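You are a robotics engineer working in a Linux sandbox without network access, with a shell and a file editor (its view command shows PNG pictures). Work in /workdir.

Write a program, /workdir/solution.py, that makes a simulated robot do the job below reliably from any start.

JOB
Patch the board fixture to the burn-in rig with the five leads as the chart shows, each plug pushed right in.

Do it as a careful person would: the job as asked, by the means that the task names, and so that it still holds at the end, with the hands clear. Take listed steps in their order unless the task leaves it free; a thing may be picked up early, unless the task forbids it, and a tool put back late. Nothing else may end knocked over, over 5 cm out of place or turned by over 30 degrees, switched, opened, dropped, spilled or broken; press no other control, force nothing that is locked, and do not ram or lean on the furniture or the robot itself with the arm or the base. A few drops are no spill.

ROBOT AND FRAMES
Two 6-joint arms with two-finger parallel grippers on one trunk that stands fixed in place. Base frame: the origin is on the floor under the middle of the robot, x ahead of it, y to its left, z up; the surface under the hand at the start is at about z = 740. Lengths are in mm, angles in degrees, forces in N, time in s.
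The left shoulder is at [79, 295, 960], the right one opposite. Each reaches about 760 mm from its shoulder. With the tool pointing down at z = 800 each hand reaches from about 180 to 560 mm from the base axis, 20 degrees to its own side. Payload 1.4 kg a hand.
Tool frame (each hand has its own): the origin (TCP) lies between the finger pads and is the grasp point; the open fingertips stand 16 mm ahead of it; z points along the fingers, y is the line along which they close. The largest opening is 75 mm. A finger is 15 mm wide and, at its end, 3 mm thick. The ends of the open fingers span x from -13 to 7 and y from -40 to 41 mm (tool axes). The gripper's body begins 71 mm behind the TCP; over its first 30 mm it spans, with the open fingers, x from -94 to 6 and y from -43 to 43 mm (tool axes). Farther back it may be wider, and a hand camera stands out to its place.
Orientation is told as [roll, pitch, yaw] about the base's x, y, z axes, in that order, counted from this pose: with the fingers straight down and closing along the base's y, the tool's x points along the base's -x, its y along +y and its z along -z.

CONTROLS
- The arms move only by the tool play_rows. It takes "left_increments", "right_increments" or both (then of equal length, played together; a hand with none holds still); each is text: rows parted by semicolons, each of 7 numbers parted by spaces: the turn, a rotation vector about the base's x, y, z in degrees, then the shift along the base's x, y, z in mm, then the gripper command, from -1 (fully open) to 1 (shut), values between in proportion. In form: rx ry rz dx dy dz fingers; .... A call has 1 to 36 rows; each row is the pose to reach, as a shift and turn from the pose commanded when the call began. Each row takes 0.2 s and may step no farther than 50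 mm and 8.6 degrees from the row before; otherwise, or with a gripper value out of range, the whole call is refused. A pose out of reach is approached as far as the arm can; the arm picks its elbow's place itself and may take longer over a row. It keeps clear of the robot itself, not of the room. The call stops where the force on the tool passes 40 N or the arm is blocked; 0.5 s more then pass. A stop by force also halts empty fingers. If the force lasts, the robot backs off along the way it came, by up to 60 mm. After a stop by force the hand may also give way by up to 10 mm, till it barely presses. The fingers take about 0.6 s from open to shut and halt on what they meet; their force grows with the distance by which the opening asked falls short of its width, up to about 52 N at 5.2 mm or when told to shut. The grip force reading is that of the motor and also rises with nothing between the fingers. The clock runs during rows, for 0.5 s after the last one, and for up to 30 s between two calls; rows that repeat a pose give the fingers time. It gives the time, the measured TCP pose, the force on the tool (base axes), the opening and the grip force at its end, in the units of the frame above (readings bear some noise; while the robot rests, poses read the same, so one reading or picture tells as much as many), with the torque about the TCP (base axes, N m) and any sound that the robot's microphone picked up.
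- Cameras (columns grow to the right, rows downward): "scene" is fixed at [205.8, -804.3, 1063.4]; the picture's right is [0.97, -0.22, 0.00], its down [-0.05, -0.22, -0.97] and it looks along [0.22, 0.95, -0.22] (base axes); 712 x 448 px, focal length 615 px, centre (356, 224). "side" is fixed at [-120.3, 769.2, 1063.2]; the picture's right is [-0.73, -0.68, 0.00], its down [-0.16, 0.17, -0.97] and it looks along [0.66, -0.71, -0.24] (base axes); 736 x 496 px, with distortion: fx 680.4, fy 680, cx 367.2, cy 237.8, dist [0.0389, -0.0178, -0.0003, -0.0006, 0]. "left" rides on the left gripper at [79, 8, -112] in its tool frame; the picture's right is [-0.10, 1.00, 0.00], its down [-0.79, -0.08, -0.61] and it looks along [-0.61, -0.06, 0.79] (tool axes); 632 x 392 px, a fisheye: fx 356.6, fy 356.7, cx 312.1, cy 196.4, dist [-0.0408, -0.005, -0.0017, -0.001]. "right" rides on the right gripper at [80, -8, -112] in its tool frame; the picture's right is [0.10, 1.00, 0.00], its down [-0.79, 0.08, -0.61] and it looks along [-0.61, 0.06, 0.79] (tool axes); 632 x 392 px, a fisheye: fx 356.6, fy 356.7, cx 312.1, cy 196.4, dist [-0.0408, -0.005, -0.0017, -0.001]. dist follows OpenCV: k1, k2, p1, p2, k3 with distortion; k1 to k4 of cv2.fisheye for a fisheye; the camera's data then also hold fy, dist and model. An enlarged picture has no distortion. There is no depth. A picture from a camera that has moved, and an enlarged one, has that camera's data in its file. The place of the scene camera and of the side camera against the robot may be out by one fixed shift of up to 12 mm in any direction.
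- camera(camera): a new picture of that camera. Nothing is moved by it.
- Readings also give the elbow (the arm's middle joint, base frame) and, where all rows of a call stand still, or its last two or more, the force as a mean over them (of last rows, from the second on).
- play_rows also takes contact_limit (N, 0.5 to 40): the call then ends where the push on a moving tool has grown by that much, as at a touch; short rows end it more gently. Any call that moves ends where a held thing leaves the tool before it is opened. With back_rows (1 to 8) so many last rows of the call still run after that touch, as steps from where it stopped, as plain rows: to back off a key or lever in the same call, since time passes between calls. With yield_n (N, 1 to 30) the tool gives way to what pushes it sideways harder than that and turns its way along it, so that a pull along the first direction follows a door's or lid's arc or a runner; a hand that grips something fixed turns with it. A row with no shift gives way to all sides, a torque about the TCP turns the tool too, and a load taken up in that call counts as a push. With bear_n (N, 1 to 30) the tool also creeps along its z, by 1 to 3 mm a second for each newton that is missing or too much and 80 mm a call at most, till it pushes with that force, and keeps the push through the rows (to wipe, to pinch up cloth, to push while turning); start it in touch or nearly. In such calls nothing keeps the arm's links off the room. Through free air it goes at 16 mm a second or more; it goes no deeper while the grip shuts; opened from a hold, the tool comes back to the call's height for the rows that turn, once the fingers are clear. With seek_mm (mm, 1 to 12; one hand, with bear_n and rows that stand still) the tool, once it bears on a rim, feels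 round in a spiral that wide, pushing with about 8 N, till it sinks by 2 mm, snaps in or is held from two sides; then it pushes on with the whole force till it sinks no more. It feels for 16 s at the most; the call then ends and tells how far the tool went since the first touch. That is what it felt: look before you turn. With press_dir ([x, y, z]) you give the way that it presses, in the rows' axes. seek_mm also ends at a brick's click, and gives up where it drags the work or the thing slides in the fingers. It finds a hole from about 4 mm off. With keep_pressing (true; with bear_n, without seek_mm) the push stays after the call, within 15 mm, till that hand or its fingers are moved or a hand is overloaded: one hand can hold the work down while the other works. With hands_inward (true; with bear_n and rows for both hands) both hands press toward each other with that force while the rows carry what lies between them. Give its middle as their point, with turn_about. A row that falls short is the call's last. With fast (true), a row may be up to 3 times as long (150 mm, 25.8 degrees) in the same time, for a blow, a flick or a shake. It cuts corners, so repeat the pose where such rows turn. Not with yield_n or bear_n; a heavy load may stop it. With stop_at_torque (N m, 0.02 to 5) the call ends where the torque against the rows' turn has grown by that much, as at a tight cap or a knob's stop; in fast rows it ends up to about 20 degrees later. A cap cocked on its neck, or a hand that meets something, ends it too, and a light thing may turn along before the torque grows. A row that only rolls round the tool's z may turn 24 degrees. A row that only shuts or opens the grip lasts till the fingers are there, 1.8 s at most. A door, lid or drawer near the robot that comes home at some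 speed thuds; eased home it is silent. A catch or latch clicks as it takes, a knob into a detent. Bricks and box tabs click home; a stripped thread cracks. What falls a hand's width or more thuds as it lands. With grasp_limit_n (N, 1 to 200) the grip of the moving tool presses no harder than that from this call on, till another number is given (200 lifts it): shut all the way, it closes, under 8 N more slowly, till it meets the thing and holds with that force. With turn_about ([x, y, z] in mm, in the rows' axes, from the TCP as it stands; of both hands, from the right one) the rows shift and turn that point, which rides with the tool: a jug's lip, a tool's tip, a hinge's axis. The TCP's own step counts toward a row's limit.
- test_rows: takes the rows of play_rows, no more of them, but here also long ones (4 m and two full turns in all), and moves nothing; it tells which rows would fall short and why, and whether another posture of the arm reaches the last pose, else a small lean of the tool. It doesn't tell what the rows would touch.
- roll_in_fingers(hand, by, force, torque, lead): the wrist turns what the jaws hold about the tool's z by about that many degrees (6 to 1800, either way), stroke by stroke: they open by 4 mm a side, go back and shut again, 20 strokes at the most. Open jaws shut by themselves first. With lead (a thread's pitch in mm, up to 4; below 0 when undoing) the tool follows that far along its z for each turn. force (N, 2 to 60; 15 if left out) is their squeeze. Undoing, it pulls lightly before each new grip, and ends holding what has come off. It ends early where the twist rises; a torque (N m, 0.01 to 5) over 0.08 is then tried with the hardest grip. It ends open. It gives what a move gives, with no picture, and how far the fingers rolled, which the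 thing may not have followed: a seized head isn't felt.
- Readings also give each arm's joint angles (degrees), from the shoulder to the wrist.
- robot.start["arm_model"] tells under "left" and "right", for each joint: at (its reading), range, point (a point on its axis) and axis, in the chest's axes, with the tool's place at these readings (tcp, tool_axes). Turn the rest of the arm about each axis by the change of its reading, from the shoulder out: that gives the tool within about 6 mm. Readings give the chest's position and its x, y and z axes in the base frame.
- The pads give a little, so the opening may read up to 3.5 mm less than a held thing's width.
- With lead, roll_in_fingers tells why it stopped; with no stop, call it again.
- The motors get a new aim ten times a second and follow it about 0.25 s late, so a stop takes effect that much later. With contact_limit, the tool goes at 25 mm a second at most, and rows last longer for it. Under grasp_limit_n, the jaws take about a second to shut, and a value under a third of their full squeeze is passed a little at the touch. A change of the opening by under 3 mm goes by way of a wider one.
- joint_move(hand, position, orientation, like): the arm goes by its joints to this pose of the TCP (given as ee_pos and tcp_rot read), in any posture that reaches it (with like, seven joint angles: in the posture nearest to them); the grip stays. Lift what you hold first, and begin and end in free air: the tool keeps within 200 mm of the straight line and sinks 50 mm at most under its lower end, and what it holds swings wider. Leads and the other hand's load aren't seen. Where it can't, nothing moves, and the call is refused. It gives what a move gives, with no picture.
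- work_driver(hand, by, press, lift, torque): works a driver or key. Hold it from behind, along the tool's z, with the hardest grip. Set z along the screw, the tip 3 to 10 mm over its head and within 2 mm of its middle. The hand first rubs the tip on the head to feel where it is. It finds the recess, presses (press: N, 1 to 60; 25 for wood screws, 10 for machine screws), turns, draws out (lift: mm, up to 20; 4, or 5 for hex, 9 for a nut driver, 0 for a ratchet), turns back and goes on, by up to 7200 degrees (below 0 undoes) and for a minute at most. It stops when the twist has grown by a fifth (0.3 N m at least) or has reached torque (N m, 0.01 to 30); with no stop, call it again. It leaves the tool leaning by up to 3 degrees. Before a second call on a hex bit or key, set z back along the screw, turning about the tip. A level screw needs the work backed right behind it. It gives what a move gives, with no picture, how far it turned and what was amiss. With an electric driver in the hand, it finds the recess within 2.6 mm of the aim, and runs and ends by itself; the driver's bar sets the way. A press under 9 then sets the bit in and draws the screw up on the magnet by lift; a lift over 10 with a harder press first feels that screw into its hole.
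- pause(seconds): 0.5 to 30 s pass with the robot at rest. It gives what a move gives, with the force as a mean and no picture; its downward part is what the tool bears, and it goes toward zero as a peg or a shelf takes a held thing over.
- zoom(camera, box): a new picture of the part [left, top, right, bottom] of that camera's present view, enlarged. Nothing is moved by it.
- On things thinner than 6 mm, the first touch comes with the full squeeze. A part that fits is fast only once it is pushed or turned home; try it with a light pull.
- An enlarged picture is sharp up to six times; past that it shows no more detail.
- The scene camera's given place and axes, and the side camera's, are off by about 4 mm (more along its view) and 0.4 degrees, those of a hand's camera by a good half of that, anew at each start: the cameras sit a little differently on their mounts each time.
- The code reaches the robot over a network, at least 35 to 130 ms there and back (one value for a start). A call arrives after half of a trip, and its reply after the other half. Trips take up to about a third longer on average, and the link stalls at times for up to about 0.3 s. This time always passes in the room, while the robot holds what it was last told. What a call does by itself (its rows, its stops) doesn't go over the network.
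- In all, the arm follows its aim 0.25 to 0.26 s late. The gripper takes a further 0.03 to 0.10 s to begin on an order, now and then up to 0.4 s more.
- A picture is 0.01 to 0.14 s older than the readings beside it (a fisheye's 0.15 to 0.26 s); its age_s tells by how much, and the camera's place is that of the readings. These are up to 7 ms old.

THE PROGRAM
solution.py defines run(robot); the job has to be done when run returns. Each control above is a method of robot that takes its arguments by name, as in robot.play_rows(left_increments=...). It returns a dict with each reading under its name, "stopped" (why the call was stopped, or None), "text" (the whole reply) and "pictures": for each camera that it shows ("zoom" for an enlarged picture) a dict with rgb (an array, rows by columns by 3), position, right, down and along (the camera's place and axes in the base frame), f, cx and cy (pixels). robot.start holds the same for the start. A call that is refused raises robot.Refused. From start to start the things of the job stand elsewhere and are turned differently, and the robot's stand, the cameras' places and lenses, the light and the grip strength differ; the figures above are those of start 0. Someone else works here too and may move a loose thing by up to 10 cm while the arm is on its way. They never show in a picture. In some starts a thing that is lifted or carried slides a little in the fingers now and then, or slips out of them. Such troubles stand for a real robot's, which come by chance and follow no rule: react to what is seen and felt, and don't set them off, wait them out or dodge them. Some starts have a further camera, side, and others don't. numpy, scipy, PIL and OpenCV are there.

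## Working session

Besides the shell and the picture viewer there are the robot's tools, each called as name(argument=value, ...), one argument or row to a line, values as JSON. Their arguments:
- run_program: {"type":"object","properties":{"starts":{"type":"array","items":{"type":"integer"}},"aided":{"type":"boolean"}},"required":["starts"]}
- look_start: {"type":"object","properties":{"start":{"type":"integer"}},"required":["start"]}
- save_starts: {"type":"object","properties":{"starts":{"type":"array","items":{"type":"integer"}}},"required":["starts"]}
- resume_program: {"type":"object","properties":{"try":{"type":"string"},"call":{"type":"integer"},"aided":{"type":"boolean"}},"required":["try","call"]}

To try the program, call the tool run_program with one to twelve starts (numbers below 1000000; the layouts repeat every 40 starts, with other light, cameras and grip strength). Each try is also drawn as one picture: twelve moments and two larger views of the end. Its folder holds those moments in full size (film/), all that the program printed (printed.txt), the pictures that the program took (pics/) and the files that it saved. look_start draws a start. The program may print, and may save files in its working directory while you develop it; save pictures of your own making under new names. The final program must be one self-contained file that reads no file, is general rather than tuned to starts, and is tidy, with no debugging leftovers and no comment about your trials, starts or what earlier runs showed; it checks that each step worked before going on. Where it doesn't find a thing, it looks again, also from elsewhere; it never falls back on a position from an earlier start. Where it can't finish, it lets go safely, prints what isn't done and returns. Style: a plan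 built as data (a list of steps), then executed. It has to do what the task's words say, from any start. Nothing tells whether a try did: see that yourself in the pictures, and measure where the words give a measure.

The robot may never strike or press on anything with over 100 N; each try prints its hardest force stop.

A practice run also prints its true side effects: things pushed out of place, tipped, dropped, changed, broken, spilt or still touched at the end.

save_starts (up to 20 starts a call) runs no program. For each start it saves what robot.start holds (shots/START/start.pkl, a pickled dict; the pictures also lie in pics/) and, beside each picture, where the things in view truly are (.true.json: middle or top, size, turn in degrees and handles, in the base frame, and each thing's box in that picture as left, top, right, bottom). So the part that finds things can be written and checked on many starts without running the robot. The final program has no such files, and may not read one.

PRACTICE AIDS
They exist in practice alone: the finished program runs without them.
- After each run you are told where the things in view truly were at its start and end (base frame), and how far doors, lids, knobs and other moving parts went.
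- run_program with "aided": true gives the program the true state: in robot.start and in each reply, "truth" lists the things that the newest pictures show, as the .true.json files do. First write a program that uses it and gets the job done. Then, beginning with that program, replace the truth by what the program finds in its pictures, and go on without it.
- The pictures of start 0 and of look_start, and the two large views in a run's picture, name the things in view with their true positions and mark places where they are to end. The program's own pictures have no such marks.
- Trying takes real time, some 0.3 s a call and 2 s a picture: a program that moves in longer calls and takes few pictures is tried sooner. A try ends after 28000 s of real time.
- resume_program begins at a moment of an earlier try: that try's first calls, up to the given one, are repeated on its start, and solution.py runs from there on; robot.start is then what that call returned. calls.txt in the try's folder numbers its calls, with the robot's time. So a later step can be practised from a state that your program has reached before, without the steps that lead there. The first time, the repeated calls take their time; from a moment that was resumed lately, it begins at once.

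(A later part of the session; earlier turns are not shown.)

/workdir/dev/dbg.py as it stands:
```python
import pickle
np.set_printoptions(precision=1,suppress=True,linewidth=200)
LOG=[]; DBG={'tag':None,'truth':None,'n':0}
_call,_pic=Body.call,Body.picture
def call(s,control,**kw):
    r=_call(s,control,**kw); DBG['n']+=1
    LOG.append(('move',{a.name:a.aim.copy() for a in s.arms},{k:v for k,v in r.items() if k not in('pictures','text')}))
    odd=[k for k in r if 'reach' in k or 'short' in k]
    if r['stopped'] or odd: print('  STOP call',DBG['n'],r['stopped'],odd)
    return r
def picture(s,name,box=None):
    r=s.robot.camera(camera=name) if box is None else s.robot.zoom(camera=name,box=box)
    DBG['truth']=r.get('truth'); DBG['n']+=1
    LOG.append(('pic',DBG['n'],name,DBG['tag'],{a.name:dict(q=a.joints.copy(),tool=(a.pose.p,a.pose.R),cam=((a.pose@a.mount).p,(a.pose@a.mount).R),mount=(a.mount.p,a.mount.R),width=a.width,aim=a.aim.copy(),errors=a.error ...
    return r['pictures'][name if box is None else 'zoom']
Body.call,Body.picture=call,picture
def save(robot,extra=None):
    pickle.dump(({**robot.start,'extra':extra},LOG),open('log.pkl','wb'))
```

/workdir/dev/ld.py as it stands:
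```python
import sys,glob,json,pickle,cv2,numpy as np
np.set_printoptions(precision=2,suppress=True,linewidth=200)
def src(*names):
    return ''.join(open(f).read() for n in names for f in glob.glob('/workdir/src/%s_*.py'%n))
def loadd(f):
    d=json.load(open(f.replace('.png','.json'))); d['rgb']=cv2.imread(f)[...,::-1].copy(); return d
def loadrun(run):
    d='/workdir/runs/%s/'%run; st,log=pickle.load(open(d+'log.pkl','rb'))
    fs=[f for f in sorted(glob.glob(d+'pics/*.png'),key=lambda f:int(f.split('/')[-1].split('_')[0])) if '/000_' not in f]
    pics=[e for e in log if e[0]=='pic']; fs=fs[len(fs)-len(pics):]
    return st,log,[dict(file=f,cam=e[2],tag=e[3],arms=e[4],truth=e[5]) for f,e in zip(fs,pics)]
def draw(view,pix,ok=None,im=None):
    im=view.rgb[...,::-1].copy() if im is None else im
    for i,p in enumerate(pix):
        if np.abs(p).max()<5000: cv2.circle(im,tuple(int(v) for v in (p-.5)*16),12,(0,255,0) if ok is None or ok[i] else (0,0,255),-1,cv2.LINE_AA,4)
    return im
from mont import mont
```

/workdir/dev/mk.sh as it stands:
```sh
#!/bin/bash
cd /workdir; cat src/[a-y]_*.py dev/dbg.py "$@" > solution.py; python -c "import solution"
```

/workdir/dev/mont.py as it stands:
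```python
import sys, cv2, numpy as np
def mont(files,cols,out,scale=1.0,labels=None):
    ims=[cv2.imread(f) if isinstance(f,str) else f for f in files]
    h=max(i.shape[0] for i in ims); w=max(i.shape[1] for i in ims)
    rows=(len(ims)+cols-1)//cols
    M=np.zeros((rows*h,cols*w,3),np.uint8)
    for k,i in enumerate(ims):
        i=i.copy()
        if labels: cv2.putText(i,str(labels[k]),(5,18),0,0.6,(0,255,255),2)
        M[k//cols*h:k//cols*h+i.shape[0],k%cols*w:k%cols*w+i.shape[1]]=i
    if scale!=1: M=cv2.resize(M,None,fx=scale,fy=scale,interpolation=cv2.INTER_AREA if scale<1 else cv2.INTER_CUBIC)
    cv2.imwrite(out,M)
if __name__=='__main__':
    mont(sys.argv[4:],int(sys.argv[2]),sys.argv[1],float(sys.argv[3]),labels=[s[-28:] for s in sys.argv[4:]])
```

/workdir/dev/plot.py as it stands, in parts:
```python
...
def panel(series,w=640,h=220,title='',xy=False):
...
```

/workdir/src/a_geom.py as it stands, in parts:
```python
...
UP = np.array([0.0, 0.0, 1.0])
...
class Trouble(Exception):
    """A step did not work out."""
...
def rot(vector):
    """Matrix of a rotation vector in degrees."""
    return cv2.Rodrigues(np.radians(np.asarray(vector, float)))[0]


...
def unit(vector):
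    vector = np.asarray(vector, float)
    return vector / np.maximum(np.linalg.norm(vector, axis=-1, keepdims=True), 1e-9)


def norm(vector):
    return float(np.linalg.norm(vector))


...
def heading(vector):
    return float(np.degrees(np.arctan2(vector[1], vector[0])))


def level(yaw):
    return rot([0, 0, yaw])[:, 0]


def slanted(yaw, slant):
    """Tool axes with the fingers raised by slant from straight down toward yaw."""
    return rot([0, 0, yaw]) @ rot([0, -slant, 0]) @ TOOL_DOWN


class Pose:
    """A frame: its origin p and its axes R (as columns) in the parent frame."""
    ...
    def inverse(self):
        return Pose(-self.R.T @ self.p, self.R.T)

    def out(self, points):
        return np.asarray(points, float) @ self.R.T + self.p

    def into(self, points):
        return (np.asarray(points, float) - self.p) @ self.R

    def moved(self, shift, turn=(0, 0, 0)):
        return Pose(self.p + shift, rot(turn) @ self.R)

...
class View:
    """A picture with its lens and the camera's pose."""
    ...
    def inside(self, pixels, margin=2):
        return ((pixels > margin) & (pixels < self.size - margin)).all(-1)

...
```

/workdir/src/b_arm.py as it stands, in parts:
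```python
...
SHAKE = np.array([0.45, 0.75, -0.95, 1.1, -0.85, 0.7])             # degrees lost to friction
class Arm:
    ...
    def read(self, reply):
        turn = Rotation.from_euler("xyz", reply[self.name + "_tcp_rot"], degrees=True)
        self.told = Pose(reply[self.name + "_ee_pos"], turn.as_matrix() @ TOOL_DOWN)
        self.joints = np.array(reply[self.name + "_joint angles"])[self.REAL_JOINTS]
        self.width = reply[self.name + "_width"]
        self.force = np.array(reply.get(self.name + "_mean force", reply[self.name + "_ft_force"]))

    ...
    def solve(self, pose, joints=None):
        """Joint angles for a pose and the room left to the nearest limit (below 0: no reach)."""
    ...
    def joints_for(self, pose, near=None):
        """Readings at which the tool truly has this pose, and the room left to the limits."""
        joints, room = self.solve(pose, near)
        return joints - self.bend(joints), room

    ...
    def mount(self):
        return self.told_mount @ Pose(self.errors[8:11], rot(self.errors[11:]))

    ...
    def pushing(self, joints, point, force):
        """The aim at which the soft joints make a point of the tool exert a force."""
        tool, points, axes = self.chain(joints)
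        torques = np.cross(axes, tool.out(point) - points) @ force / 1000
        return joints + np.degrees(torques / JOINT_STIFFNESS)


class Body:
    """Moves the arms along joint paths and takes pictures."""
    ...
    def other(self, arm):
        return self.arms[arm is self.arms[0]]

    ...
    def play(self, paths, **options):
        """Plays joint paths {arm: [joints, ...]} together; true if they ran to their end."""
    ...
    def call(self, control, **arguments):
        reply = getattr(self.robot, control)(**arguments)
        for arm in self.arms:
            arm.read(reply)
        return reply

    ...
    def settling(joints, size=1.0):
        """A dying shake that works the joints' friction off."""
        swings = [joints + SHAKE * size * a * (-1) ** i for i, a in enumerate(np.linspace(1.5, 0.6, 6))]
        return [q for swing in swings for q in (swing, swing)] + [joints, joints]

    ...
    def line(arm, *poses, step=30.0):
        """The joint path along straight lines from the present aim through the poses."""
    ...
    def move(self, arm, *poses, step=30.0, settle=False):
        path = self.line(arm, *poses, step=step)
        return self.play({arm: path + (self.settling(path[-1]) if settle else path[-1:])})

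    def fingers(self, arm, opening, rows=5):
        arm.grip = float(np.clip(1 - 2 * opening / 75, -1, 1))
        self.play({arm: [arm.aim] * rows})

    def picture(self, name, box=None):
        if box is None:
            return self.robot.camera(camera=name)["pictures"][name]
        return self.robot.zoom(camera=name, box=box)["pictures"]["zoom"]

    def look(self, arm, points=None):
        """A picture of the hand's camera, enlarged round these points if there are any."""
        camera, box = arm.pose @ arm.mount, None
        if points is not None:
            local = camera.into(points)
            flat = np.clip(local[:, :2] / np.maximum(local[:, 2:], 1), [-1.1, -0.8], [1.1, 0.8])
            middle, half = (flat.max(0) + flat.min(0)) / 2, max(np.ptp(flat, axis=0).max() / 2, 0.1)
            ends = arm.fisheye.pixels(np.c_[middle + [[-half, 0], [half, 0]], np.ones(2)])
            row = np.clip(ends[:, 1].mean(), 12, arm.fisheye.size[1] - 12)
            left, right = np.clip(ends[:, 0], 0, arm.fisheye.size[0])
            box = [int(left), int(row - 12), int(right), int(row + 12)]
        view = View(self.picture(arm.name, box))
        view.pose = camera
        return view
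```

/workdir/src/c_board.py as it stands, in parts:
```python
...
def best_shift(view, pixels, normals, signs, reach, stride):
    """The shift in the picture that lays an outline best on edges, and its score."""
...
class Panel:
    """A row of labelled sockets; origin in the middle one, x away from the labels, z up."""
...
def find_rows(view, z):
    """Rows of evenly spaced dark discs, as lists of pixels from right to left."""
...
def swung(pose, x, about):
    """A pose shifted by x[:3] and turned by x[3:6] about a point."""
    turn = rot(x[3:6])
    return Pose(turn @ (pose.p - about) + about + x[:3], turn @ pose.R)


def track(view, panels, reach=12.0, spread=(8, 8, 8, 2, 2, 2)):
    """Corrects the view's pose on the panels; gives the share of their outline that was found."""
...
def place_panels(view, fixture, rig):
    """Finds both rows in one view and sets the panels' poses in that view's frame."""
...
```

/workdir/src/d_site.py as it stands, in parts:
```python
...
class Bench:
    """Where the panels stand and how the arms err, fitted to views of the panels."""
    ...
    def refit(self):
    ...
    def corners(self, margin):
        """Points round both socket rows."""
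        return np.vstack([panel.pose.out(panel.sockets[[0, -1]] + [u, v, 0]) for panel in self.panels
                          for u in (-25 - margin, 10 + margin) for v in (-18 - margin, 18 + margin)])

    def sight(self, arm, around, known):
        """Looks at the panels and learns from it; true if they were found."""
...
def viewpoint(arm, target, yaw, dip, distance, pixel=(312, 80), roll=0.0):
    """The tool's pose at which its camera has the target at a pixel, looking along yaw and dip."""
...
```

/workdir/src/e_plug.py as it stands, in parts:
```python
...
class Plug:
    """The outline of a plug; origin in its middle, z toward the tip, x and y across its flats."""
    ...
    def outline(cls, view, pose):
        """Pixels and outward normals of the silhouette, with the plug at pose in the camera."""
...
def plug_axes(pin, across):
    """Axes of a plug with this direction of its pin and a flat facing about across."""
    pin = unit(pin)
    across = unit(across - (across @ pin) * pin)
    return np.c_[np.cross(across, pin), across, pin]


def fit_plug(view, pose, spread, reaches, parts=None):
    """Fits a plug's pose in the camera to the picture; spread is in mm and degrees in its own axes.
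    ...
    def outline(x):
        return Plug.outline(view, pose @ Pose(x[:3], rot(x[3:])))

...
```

View /workdir/dev/m1.png

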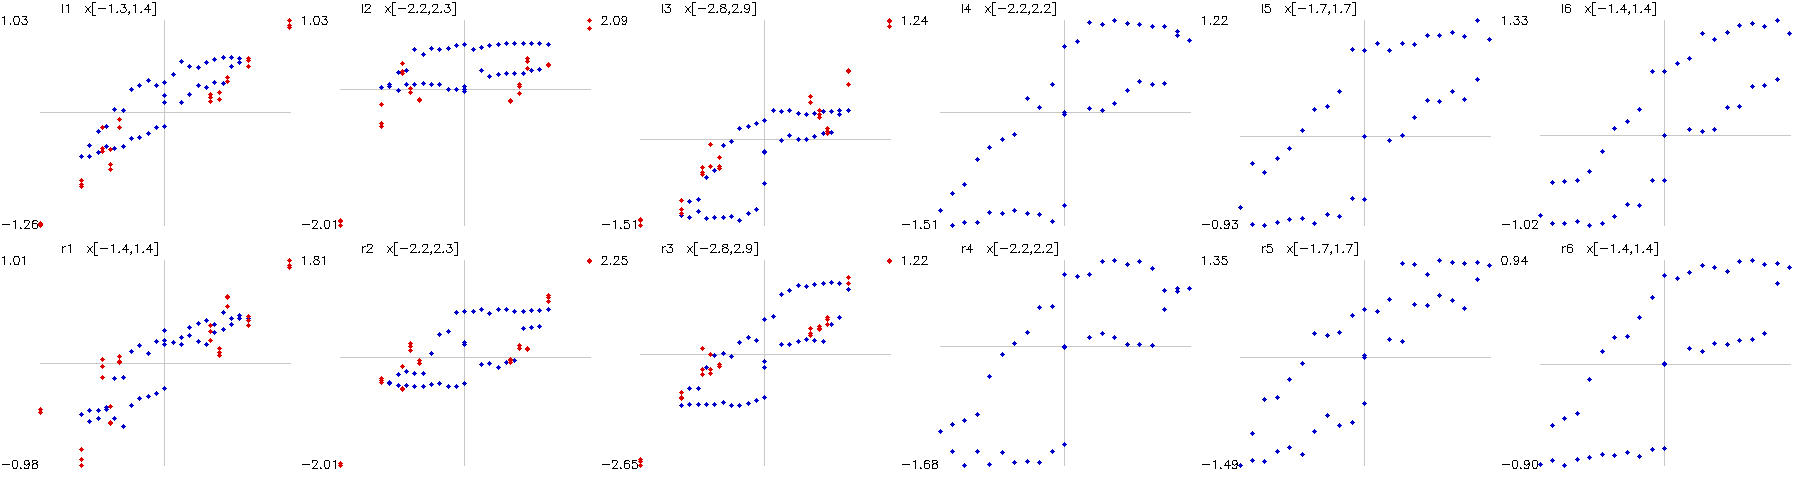

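```bash
cd /workdir; python - <<'EOF'
s=open('src/b_arm.py').read()
s=s.replace('''        view.pose = camera
''','''        arm.told = view.told @ arm.told_mount.inverse()
        view.pose = arm.pose @ arm.mount
''')
s=s.replace('''    def fingers(self''','''    def travel(self, goals):
        """Takes hands {arm: pose} through free air by their joints."""
        paths = {}
        for arm, pose in goals.items():
            joints, room = arm.joints_for(pose)
            if room < 0:
                raise Trouble(f"the {arm.name} hand cannot reach {pose.p.round()}")
            paths[arm] = [joints, joints]
        return self.play(paths)

    def fingers(self''')
open('src/b_arm.py','w').write(s)
EOF
cat > dev/j0.py <<'EOF'
SLANT=53.0
HANG=np.array([320.,0,1320])
def outward(arm,p): return heading(p-arm.points[0])
def park(arm): return Pose([230,arm.side*370,1030],slanted(0,30))
VIEWS=[(25,48,380,(312,80),0),(0,50,330,(312,80),0),(0,58,310,(312,80),-65),(10,56,310,(312,80),55),(-25,50,320,(312,80),-20),(45,48,320,(200,80),0),(15,38,320,(420,85),0)]
def survey(b,bench):
    for a in b.arms: a.grip=1
    b.travel({a:park(a) for a in b.arms})
    for a in b.arms:
        for yaw,dip,dist,px,roll in VIEWS:
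            known=bench.fixture.pose is not None
            pts=bench.corners(12 if any(s[0] is a for s in bench.sightings) else 35) if known else np.array([[x,y,785.] for x in(380,620) for y in(-240,270)])
            C=pts.mean(0)
            T=viewpoint(a,C,outward(a,C)+a.side*yaw,dip,dist,(312+a.side*(px[0]-312),px[1]),a.side*roll)
            if a.joints_for(T)[1]<3: print('skip',a.name,yaw); continue
            b.travel({a:T}); DBG['tag']='survey'; ok=bench.sight(a,pts,known)
            if not ok: print('nosight',a.name,yaw)
        b.travel({a:park(a)})
    print('resid',bench.refit()); print('fix',bench.fixture.pose.p,heading(bench.fixture.pose.R[:,0]),'gap',(bench.fixture.pose.inverse()@bench.rig.pose).p)
    for a in b.arms: print(a.name,np.round(a.errors,2))
def tplugs(c): return [np.array(t['centre']) for t in DBG['truth'] if t['name']==c+' plug']
def tinfo(c): return [(t['centre'],t['tilt']) for t in DBG['truth'] if t['name']==c+' plug']
def pick(b,a,c,T0):
    P=[np.array(t['centre']) for t in T0 if t['name']==c+' plug']; L=[np.array(t['centre']) for t in T0 if t['name']==c+' lead'][0]
    d=np.cross(UP,P[0]-P[1]); d*=np.sign(d@(P[0]-L)); d=unit(d*[1,1,0]); p=min(P,key=lambda p:p[0])
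    for sl in (0,15,-15,30):
        R=slanted(heading(d),sl); G=Pose(p-d*1-R@[-3,0,11],R)
        if a.joints_for(G)[1]>4 and a.joints_for(G.moved([0,0,50]))[1]>2: break
    a.grip=1-2*34/75
    b.travel({a:G.moved([0,0,110])}); b.move(a,G.moved([0,0,30]),settle=True); DBG['tag']=('hover',c); b.look(a,p+[[-35,-35,0],[35,35,0],[35,-35,0],[-35,35,0]])
    path=b.line(a,G,step=4); b.play({a:[q+SHAKE*(-1)**i*0.9 for i,q in enumerate(path) for _ in (0,1)]+b.settling(path[-1],0.7)})
    print('pick err',a.pose.p-G.p); b.fingers(a,0); print('width',a.width)
    b.move(a,G.moved([0,0,110]))
def hang_pose(a,flat):
    yaw=outward(a,HANG)
    if flat: return Pose(HANG,slanted(yaw,95))
    R=slanted(yaw,120)@rot([0,0,a.side*108]); e=R@[-.8,0,-.6]
    return Pose(HANG-e*45+[0,0,-10],R)
GRIP=np.array([4.5,0,10.0])
def catch(b,a,c):
    yaw=outward(a,HANG); R=slanted(yaw,SLANT); u=level(yaw); P=HANG-[0,0,360]
    b.call('pause',seconds=2)
    DBG['tag']=('dangle',c); b.look(a); print('pred',P,tinfo(c)); P=min(tplugs(c),key=lambda p:p[2])
    for back in (60,25,0):
        b.move(a,Pose(P-R@GRIP-u*back,R),settle=True,step=15); v=b.look(a,P+[[0,0,-40],[0,0,40]]); P=min(tplugs(c),key=lambda p:p[2])
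        if back==0: print('plug in tool',a.pose.into(P),tinfo(c))
    b.fingers(a,0); print('width',a.width)
    DBG['tag']=('held',c); v=b.look(a,P+[[0,0,-36],[0,0,36]]); P=min(tplugs(c),key=lambda p:p[2])
    g=v.pose.inverse()@Pose(P,plug_axes(-UP,R[:,1]))
    held,sh=fit_plug(v,g,[4,3,3,4,3,4],(3,2,1,.5,.3),['pin','relief','front','rear','tip','end']); H=a.mount@held
    print('held',H.p,H.R[:,2]*100,sh,'truth',a.pose.into(P)); a.held=held
def ready(a,back=110):
    yaw=outward(a,HANG); return Pose(HANG-[0,0,360]-level(yaw)*back,slanted(yaw,SLANT))
def takeup(b,bench,c,A,T0):
    B=b.other(A); pick(b,A,c,T0); B.grip=-1
    b.travel({A:Pose([300,A.side*200,1150],slanted(outward(A,HANG),70))}); b.travel({A:hang_pose(A,True),B:ready(B)})
    catch(b,B,c)
    mid={a:Pose(HANG-level(outward(a,HANG))*125+[0,0,-170],slanted(outward(a,HANG),80)) for a in b.arms}
    b.travel(mid); low=Pose(HANG-level(outward(A,HANG))*50+[0,0,-290],slanted(outward(A,HANG),70))
    b.travel({A:low,B:hang_pose(B,False)}); b.picture('scene'); b.fingers(A,75); b.move(A,ready(A)); b.picture('scene')
    catch(b,A,c)
    b.travel(mid)
def measure(b,a,bench,panel,k,c,reach=3):
    S=panel.pose.out(panel.sockets[k]); H=a.pose@a.mount@a.held; side=a.pose.R[:,1]
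    v=b.look(a,[H.out([0,0,-32]),S-UP*8,S+side*45,S-side*45]); sh,fit=track(v,[panel],reach,(4,4,4,.5,.5,.5))
    a.held,ps=fit_plug(v,a.held,[1,1,1,1.5,1.5,2],(1.5,1,.5,.3),['pin','relief','front','rear','tip','end'])
    H=v.pose@a.held; tip=H.out([0,0,26])-S; f=rot([0,0,heading(a.pose.R[:,2])])
    Ht=a.mount@a.held
    print('   tip',np.round(tip@f,2).tolist(),'tilt',(np.degrees(H.R[:,2])@f)[:2],'sh %.2f %.2f'%(sh,ps),'inhand',Ht.p,'F',a.force@f,'truth',[(np.array(p)-S-UP*26,t) for p,t in tinfo(c) if norm(np.array(p)-S)<60])
    return tip,H.R[:,2]
def upright(a,yaw):
    R=slanted(yaw,SLANT); H=a.mount@a.held; pin=R@H.R[:,2]
    return rot(np.degrees(np.cross(pin,-UP)))@R,H.out([0,0,26])
def insert_test(b,bench,a,panel,k,c,yaw):
    S=panel.pose.out(panel.sockets[k]); R,tip=upright(a,yaw); G=Pose(S-R@tip,R); DBG['tag']=('insert',c,panel.count,k)
    b.move(a,G.moved([0,0,60])); b.move(a,G.moved([0,0,14]),settle=True)
    for h in (6,6):
        t,pin=measure(b,a,bench,panel,k,c,6); now=a.pose; T=swung(now,np.r_[UP*h-t,np.degrees(np.cross(pin,-UP))],now.out(tip)); b.move(a,T,settle=True)
    t,pin=measure(b,a,bench,panel,k,c); now=a.pose; G=now.moved(-t); q0=a.joints_for(G,a.aim)[0]
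    path=b.line(a,G.moved([0,0,-3]),step=1.5); b.play({a:[q+SHAKE*(-1)**i*0.9 for i,q in enumerate(path) for _ in (0,1)]+b.settling(path[-1],0.7)})
    for F in (0,2,4,6,8,10,12,14,17,20):
        t,pin=measure(b,a,bench,panel,k,c)
        if t[2]<-13.3 and F>6: break
        q=a.pushing(a.joints_for(G.moved([0,0,min(t[2],0)-2]),a.aim)[0],tip,-UP*F); print('F',F)
        if not b.play({a:[q]*4}): break
    t,pin=measure(b,a,bench,panel,k,c)
    b.play({a:[a.joints_for(a.pose,a.aim)[0]]*3}); measure(b,a,bench,panel,k,c)
    b.fingers(a,26); b.move(a,a.pose.moved(-a.pose.R[:,2]*40)); DBG['tag']='after'; b.look(a,[S+UP*50,S-UP*10]); print(tinfo(c),S)
    b.move(a,a.pose.moved([0,0,70])); b.travel({a:park(a)})
def run(robot):
    b=Body(robot); bench=Bench(b); L,R=b.arms
    try:
        T0=robot.start['truth']; survey(b,bench)
        for c,A,kr,kf in (('white',R,0,1),('yellow',L,2,3)):
            takeup(b,bench,c,A,T0)
            S=bench.rig.pose.out(bench.rig.sockets[kr])
            b.travel({L:Pose(S+[-50,50,150],slanted(-35,SLANT)),R:Pose(S+[-90,-130,150],slanted(25,SLANT))})
            insert_test(b,bench,L,bench.rig,kr,c,-35)
            insert_test(b,bench,R,bench.fixture,kf,c,20)
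            b.picture('scene')
    finally: save(robot,[(p.pose.p,p.pose.R) for p in bench.panels])
EOF
dev/mk.sh dev/j0.py
```

```text
(no output)
```

run_program(
  starts=[0],
  aided=true,
)

```text
start 0: the program crashed; ended at 285 s after 165 calls; force stops 2, the hardest at 46 N; side effects: none; picture: runs/013_start0/film.png
truly, at the start (base frame, mm): red lead middle [262.0, -232.0, 743.0]; red plug middle [327.0, -152.0, 746.0], turned -66.0 degrees; red plug middle [288.0, -132.0, 746.0], turned -58.0 degrees; black lead middle [560.0, 399.0, 743.0]; black plug middle [537.0, 298.0, 746.0], turned -119.0 degrees; black plug middle [497.0, 317.0, 746.0], turned -109.0 degrees; yellow lead middle [214.0, 323.0, 743.0]; yellow plug middle [278.0, 242.0, 746.0], turned -52.0 degrees; yellow plug middle [238.0, 222.0, 746.0], turned -113.0 degrees; blue lead middle [415.0, 331.0, 743.0]; blue plug middle [410.0, 228.0, 746.0], turned -99.0 degrees; blue plug middle [367.0, 239.0, 746.0], turned -132.0 degrees; white lead middle [466.0, -233.0, 743.0]; white plug middle [530.0, -151.0, 746.0], turned -85.0 degrees; white plug middle [491.0, -132.0, 746.0], turned -81.0 degrees
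truly, at the end (base frame, mm): red lead middle [262.0, -232.0, 743.0]; red plug middle [327.0, -152.0, 746.0], turned -66.0 degrees; red plug middle [288.0, -132.0, 746.0], turned -58.0 degrees; black lead middle [560.0, 399.0, 743.0]; black plug middle [537.0, 298.0, 746.0], turned -119.0 degrees; black plug middle [497.0, 317.0, 746.0], turned -109.0 degrees; yellow lead middle [214.0, 323.0, 743.0]; yellow plug middle [278.0, 242.0, 746.0], turned -52.0 degrees; yellow plug middle [238.0, 222.0, 746.0], turned -113.0 degrees; blue lead middle [415.0, 331.0, 743.0]; blue plug middle [410.0, 228.0, 746.0], turned -99.0 degrees; blue plug middle [367.0, 239.0, 746.0], turned -132.0 degrees; white lead middle [221.0, 84.0, 760.0]; white plug middle [294.0, 5.0, 782.0], turned 159.0 degrees; white plug middle [237.0, 47.0, 748.0], turned 115.0 degrees
00 0.31 inhand [-8.4  4.9  6.4] F [ 1.9 -1.5  5.6] truth []
F 14
   tip [-26.79, 23.51, 74.5] tilt [-3.7  3. ] sh 0.99 0.45 inhand [-8.5  4.8  6.6] F [ 2.3 -1.9  7.1] truth []
F 17
   tip [-37.03, 23.27, 65.21] tilt [-5.8  3. ] sh 1.00 0.36 inhand [-8.1  4.7  7. ] F [ 4.2 -1.7  7.6] truth []
F 20
   tip [-47.67, 21.34, 56.51] tilt [-7.9  1.7] sh 1.00 0.27 inhand [-7.5  4.2  7.1] F [ 6.  -2.3  8.7] truth []
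   tip [-55.24, 42.75, 130.0] tilt [-13.3  -0.1] sh 0.41 0.29 inhand [-6.3  4.4  7.7] F [-1.6 -3.8 -4.6] truth []
[([416.0, 30.0, 987.0], 10), ([321.0, 44.0, 1052.0], 89)] [412.   39.7 771. ]
  STOP call 136 None ['right hand out of reach, approached as far as the arm can']
  STOP call 137 stopped in row 10 (right hand): the force on the tool passed its limit at 46 N (the readings are from after the stop); the commanded pose is now the measured one []
pick err [-11.9 -71.4  78.2]
width 0.0
pred [320.   0. 960.] [([278.0, 242.0, 746.0], 90), ([238.0, 222.0, 746.0], 90)]
  STOP call 149 None ['right hand out of reach, approached as far as the arm can']
  STOP call 152 None ['right hand out of reach, approached as far as the arm can']
  STOP call 154 None ['right hand out of reach, approached as far as the arm can']
plug in tool [  5.4 115.7 180.5] [([278.0, 242.0, 746.0], 90), ([238.0, 222.0, 746.0], 90)]
width 0.0
held [  8.2 114.9 185.5] [69.3  2.3 72.1] 0.16363636363636364 truth [  7.6 113.9 180.8]
  STOP call 158 None ['right hand out of reach, approached as far as the arm can']
pred [320.   0. 960.] [([278.0, 242.0, 746.0], 90), ([238.0, 222.0, 746.0], 90)]
Traceback (most recent call last):
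  File "solution.py", line 811, in run
    takeup(b,bench,c,A,T0)
    ~~~~~~^^^^^^^^^^^^^^^^
  File "solution.py", line 777, in takeup
    catch(b,A,c)
    ~~~~~^^^^^^^
  File "solution.py", line 761, in catch
    b.move(a,Pose(P-R@GRIP-u*back,R),settle=True,step=15); v=b.look(a,P+[[0,0,-40],[0,0,40]]); P=min(tplugs(c),key=lambda p:p[2])
    ~~~~~~^^^^^^^^^^^^^^^^^^^^^^^^^^^^^^^^^^^^^^^^^^^^^^^
  File "solution.py", line 314, in move
    path = self.line(arm, *poses, step=step)
  File "solution.py", line 308, in line
    raise Trouble(f"the {arm.name} hand cannot reach {pose.p.round()}")
<run_path>.Trouble: the left hand cannot reach [235. 291. 756.]
```

```bash
cd /workdir; head -34 runs/013_start0/printed.txt | cut -c1-260
```

```text
nosight right 0
nosight right 10
skip right 45
nosight right 15
resid [2.7 2.9 2.7 3.3 3.  1.8 3.2 3.4 1.5 3. ]
fix [410.5  79.7 771. ] 2.1018531460706376 gap [101.6   0.   25.6]
left [-2.4  0.   0.4  0.1 -0.6 -1.   0.   0.6 -1.8 -0.2 -2.6  0.3 -0.   0.2]
right [ 0.5 -0.4 -0.7 -2.5 -0.1  2.   0.1  0.4  0.3 -0.4 -1.4  0.4 -0.2 -0.2]
pick err [2.9 1.9 7.8]
width 10.9
pred [320.   0. 960.] [([332.0, 9.0, 954.0], 3), ([324.0, 13.0, 1315.0], 179)]
plug in tool [-4.6 -0.1 14.9] [([335.0, 5.0, 956.0], 2), ([323.0, 13.0, 1317.0], 179)]
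width 16.0
held [ -9.5 -10.   14.9] [82.4 -7.6 56.1] 0.2 truth [-3.3 -9.8  7.2]
pred [320.   0. 960.] [([355.0, -15.0, 1315.0], 121), ([268.0, -28.0, 1077.0], 96)]
plug in tool [ 1.3 -3.   9.5] [([354.0, -15.0, 1317.0], 122), ([270.0, -30.0, 1080.0], 96)]
width 14.8
held [-9.1  5.9  5.3] [80.4  2.9 59.4] 0.18181818181818182 truth [-9.9  5.2  5.8]
  STOP call 64 stopped in row 15 (left hand): the force on the tool passed its limit at 45 N (the readings are from after the stop); the commanded pose is now the measured one []
   tip [41.94, -57.76, 80.57] tilt [10.6  2.5] sh 0.00 0.18 inhand [-10.1  -9.8  14.3] F [  0.9 -10.9   5. ] truth []
   tip [55.43, -49.86, 78.02] tilt [12.4  5.2] sh 0.00 0.25 inhand [-9.8 -9.9 14.6] F [  4.1 -11.9   6.4] truth []
   tip [61.19, -42.39, 76.5] tilt [12.3  7.2] sh 0.00 0.45 inhand [-10.1 -10.   14.6] F [  6.9 -12.2   6.9] truth []
   tip [66.25, -36.6, 82.25] tilt [24.2 16.4] sh 0.00 0.29 inhand [-10.  -10.   14.8] F [ 14.2 -11.3   8.3] truth []
F 0
   tip [66.41, -36.51, 81.41] tilt [24.2 16.2] sh 0.00 0.20 inhand [ -9.3 -10.2  15.2] F [ 13.7 -11.1   8.4] truth []
F 2
   tip [65.36, -37.18, 77.81] tilt [23.7 15.7] sh 0.00 0.22 inhand [ -9.3 -10.1  15.2] F [ 14.4 -11.3   9.1] truth []
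F 4
   tip [61.51, -40.51, 69.3] tilt [21.9 13.9] sh 0.00 0.18 inhand [ -9.8 -10.2  14.9] F [ 15.1 -11.9  10.5] truth []
F 6
   tip [58.98, -43.6, 60.64] tilt [21.2 14.3] sh 0.00 0.25 inhand [ -9.9 -10.1  14.9] F [ 15.4 -12.2  11.8] truth []
F 8
   tip [55.99, -44.03, 58.87] tilt [19.7 13.3] sh 0.10 0.29 inhand [-9.8 -9.8 14.7] F [ 15.5 -12.2  12.8] truth []
F 10
```

View /workdir/runs/013_start0/film.png

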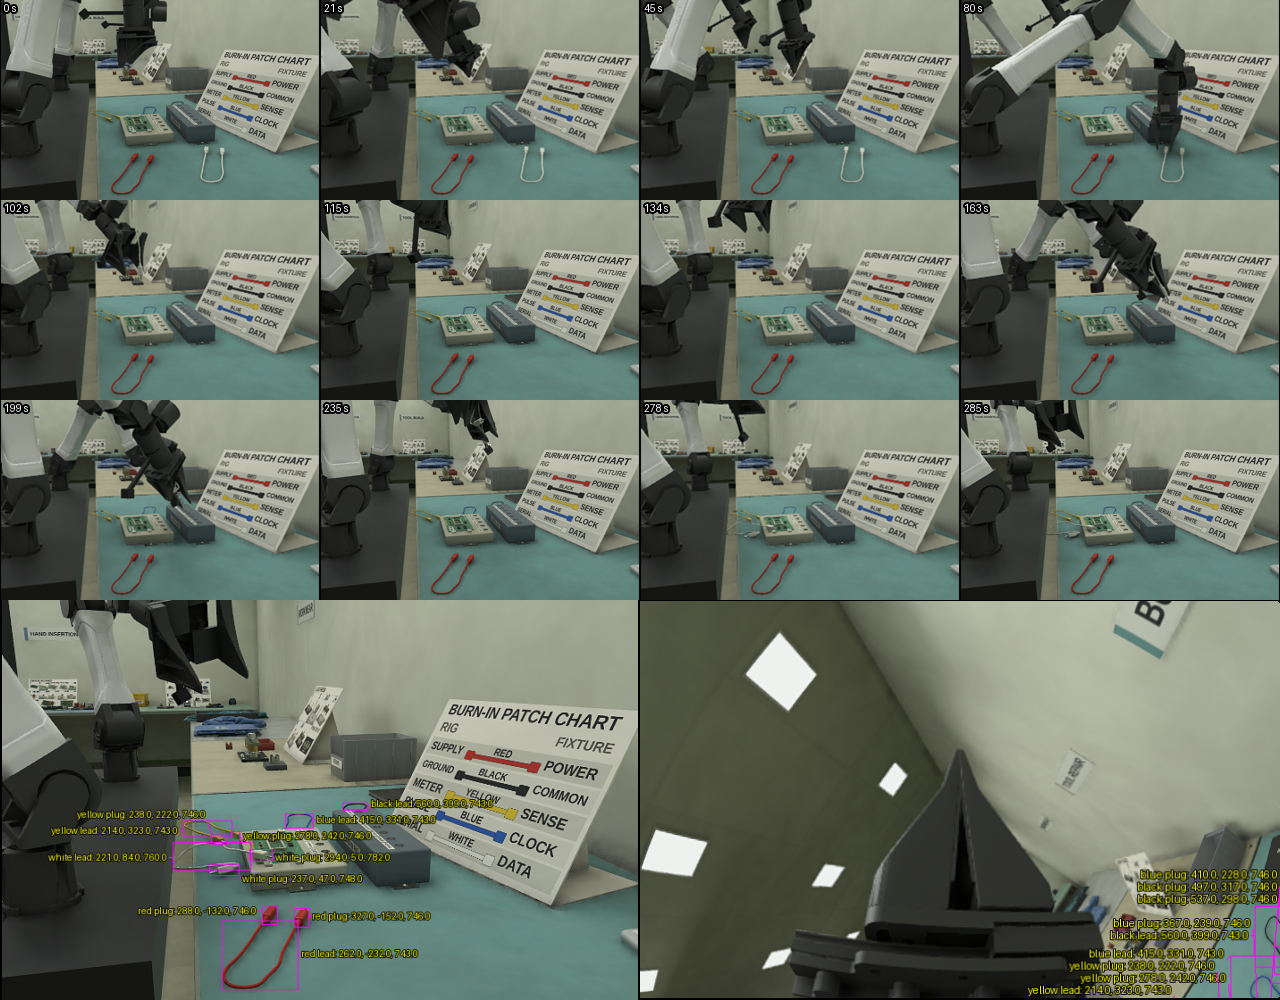

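```bash
cd /workdir; python - <<'EOF'
import sys; sys.path.insert(0,'dev')
from ld import *
st,log,pics=loadrun('013_start0')
P=[p for p in pics if p['tag']!='survey'][:14]
mont([cv2.resize(cv2.imread(p['file']),None,fx=.62,fy=.62,interpolation=cv2.INTER_AREA) for p in P],4,'dev/m1.png',1,[p['file'][-13:]+str(p['tag'][0]) for p in P])
EOF
```

```text
(no output)
```

View /workdir/dev/m1.png

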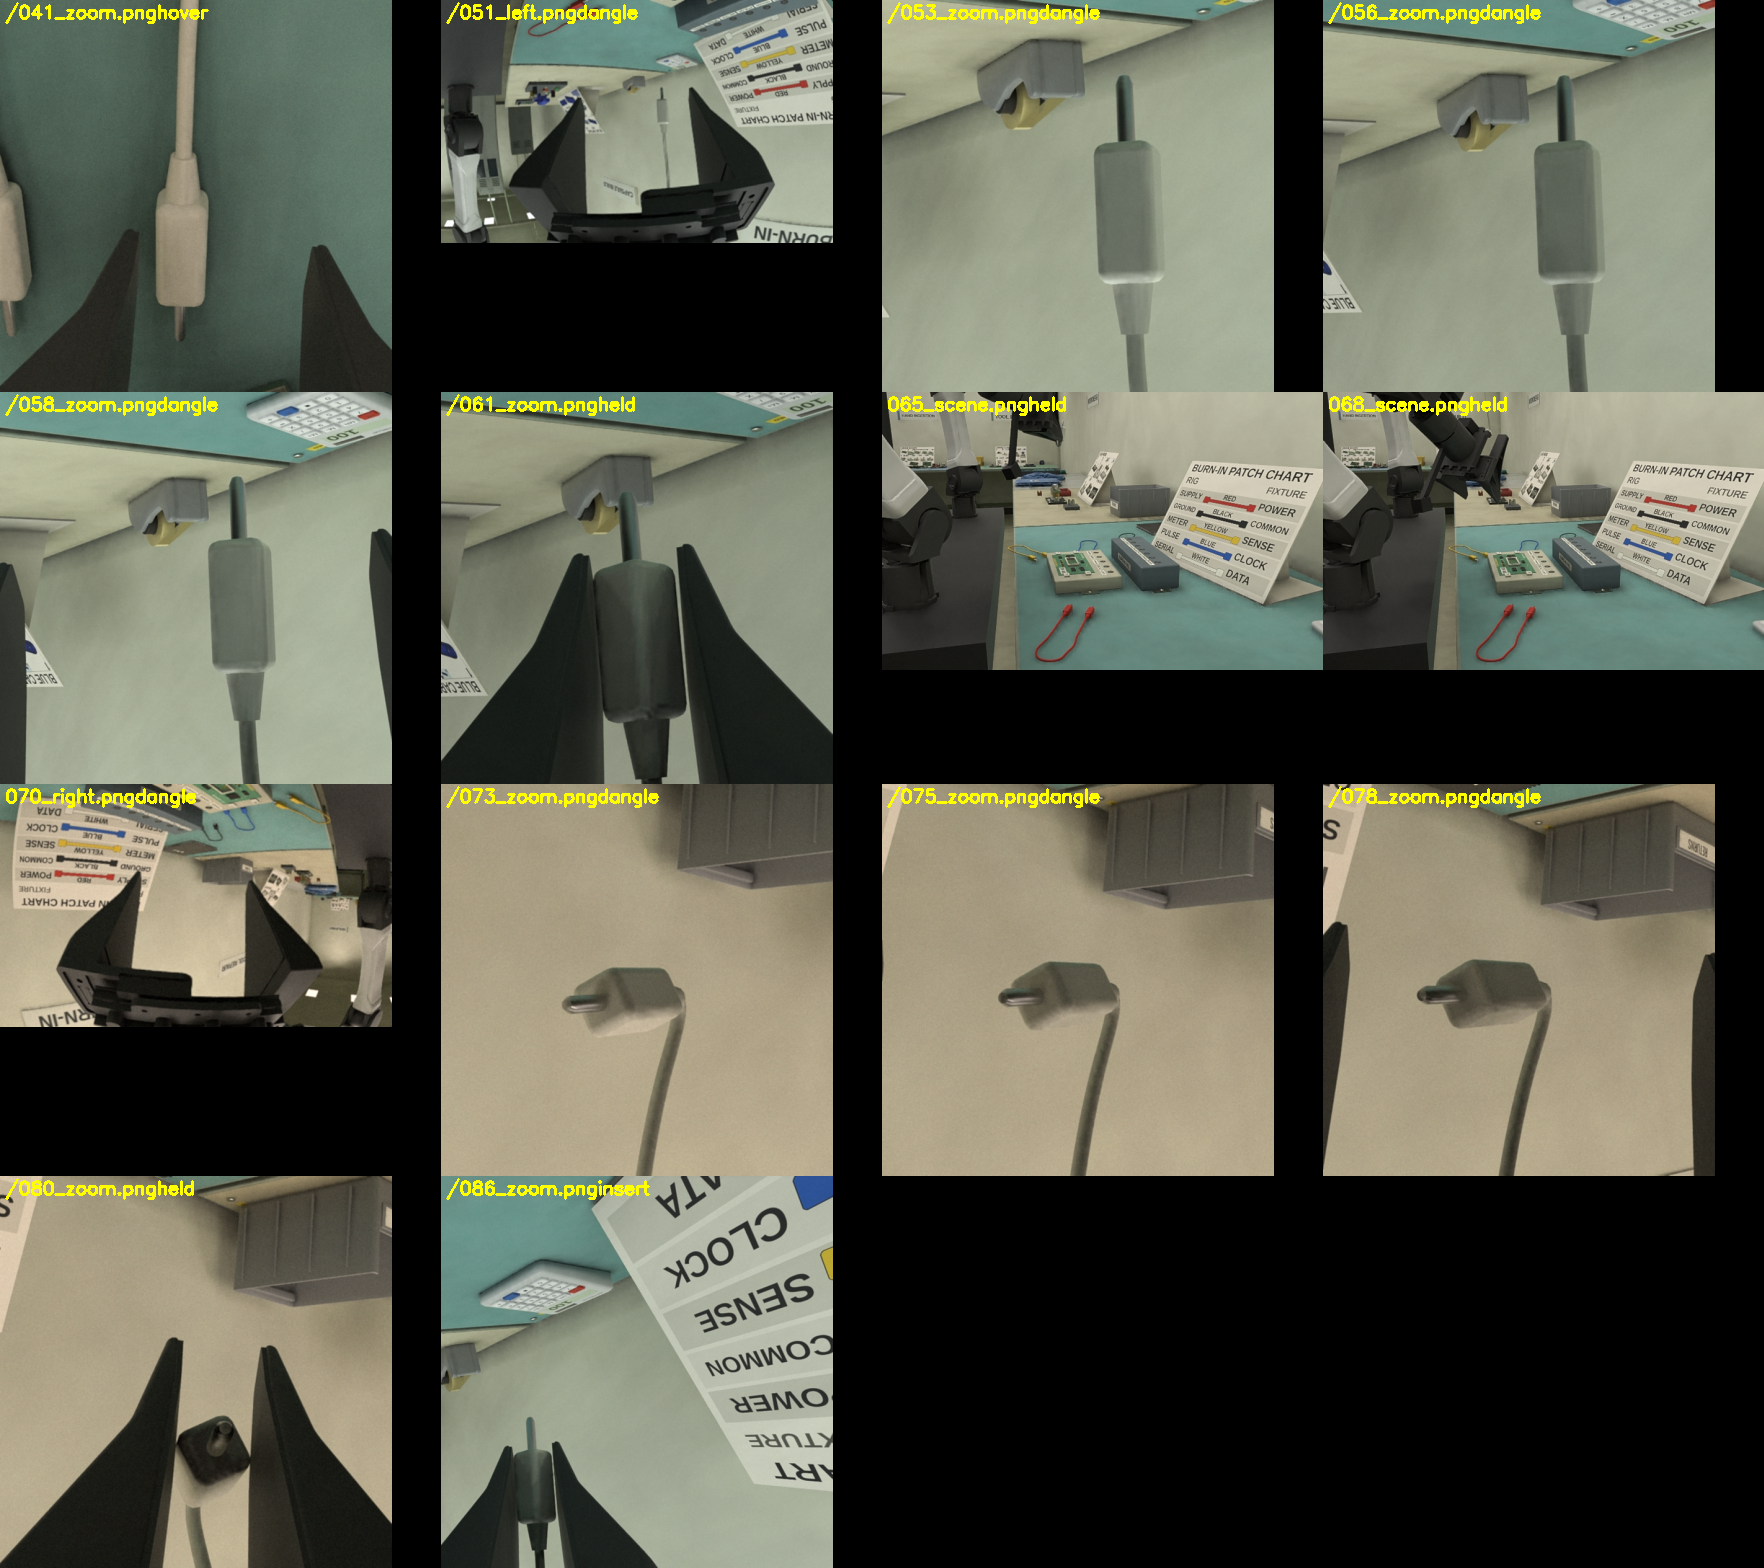

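```bash
cat > /workdir/dev/t9.py <<'EOF'
from ld import *
exec(src('a','b','c','d','e'))
st,log,pics=loadrun('011_start40'); F,G=Panel(5,40),Panel(7,36); F.pose=Pose([404,67.5,771],rot([0,0,1.8])); G.pose=F.pose@Pose([101.6,0,25.4],np.eye(3))
T=[([410,227.5,746],-103),([367,239,746],-103),([491,-132,746],64),([530,-151.5,746],64),([327,-152,746],63),([288,-132,746],63),([537,298,746],-115),([497,317,746],-115),([278,241.5,746],-63),([238,222,746],-63)]
obs={i:[] for i in range(len(T))}
for p in pics:
    v=View(loadd(p['file'])); r=place_panels(v,F,G)
    if not r: continue
    v.pose=F.pose@r[0][0].inverse()@v.pose; s=track(v,[F,G],3)
    for i,(c,y) in enumerate(T):
        g=v.pose.inverse()@Pose(c,plug_axes(level(y),UP)); px,n=Plug.outline(v,g)
        if not v.inside(px,12).all(): continue
        sh,sc=best_shift(v,px,n,np.zeros(len(px)),24,1.5); g=g.moved(np.r_[sh*g.p[2]/v.focal[0],0])
        g,share=fit_plug(v,g,[2,2,2,1,4,1],(2,1,.7,.5))
        if share>.6: obs[i].append((v.pose.p,unit(v.pose.R@g.p)))
for i,o in obs.items():
    if len(o)>3:
        A=sum(np.eye(3)-np.outer(d,d) for p,d in o); b=sum((np.eye(3)-np.outer(d,d))@p for p,d in o); X=np.linalg.solve(A,b)
        print(T[i][0],len(o),X-T[i][0],np.median([norm(np.cross(X-p,d)) for p,d in o]))
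EOF
cd /workdir/dev; python t9.py
```

```text
[410, 227.5, 746] 28 [-5.84 -2.28  1.35] 0.8509394564625938
[367, 239, 746] 26 [-4.37 -3.03 -0.17] 0.7729083163526553
[491, -132, 746] 10 [2.73 1.65 4.17] 0.8774686507939684
[530, -151.5, 746] 12 [-14.93   8.1   -4.96] 8.819332011832982
[537, 298, 746] 20 [-9.58  0.19  4.48] 0.9526779071733613
[497, 317, 746] 23 [-7.32 -2.33  2.62] 2.058150449225662
```

```bash
cd /workdir; python - <<'EOF'
import sys; sys.path.insert(0,'dev')
from ld import *
exec(src('a','b','c'))
st,log,pics=loadrun('013_start0'); ims=[]
for p in [p for p in pics if p['tag']=='survey'][5:]:
    v=View(loadd(p['file'])); v.pose=Pose(*p['arms'][p['cam']]['cam']); rows=find_rows(v,785.); im=v.rgb[...,::-1].copy()
    for r in rows:
        if len(r)>2: draw(v,r,im=im); cv2.polylines(im,[r.astype(int)],False,(0,0,255))
    ims.append(im); print([len(r) for r in rows][:5], bool(place_panels(v,Panel(5,40),Panel(7,36))))
mont(ims,4,'dev/m1.png',.65)
EOF
```

```text
[5, 7, 2, 2, 2] True
[5, 7, 2] True
[5, 7, 2, 2, 2] True
[5, 5, 2, 2, 2] False
[5, 7, 2, 2] True
[5, 6] False
[5, 5, 2, 2, 2] False
[5, 2, 2, 2, 4] False
```

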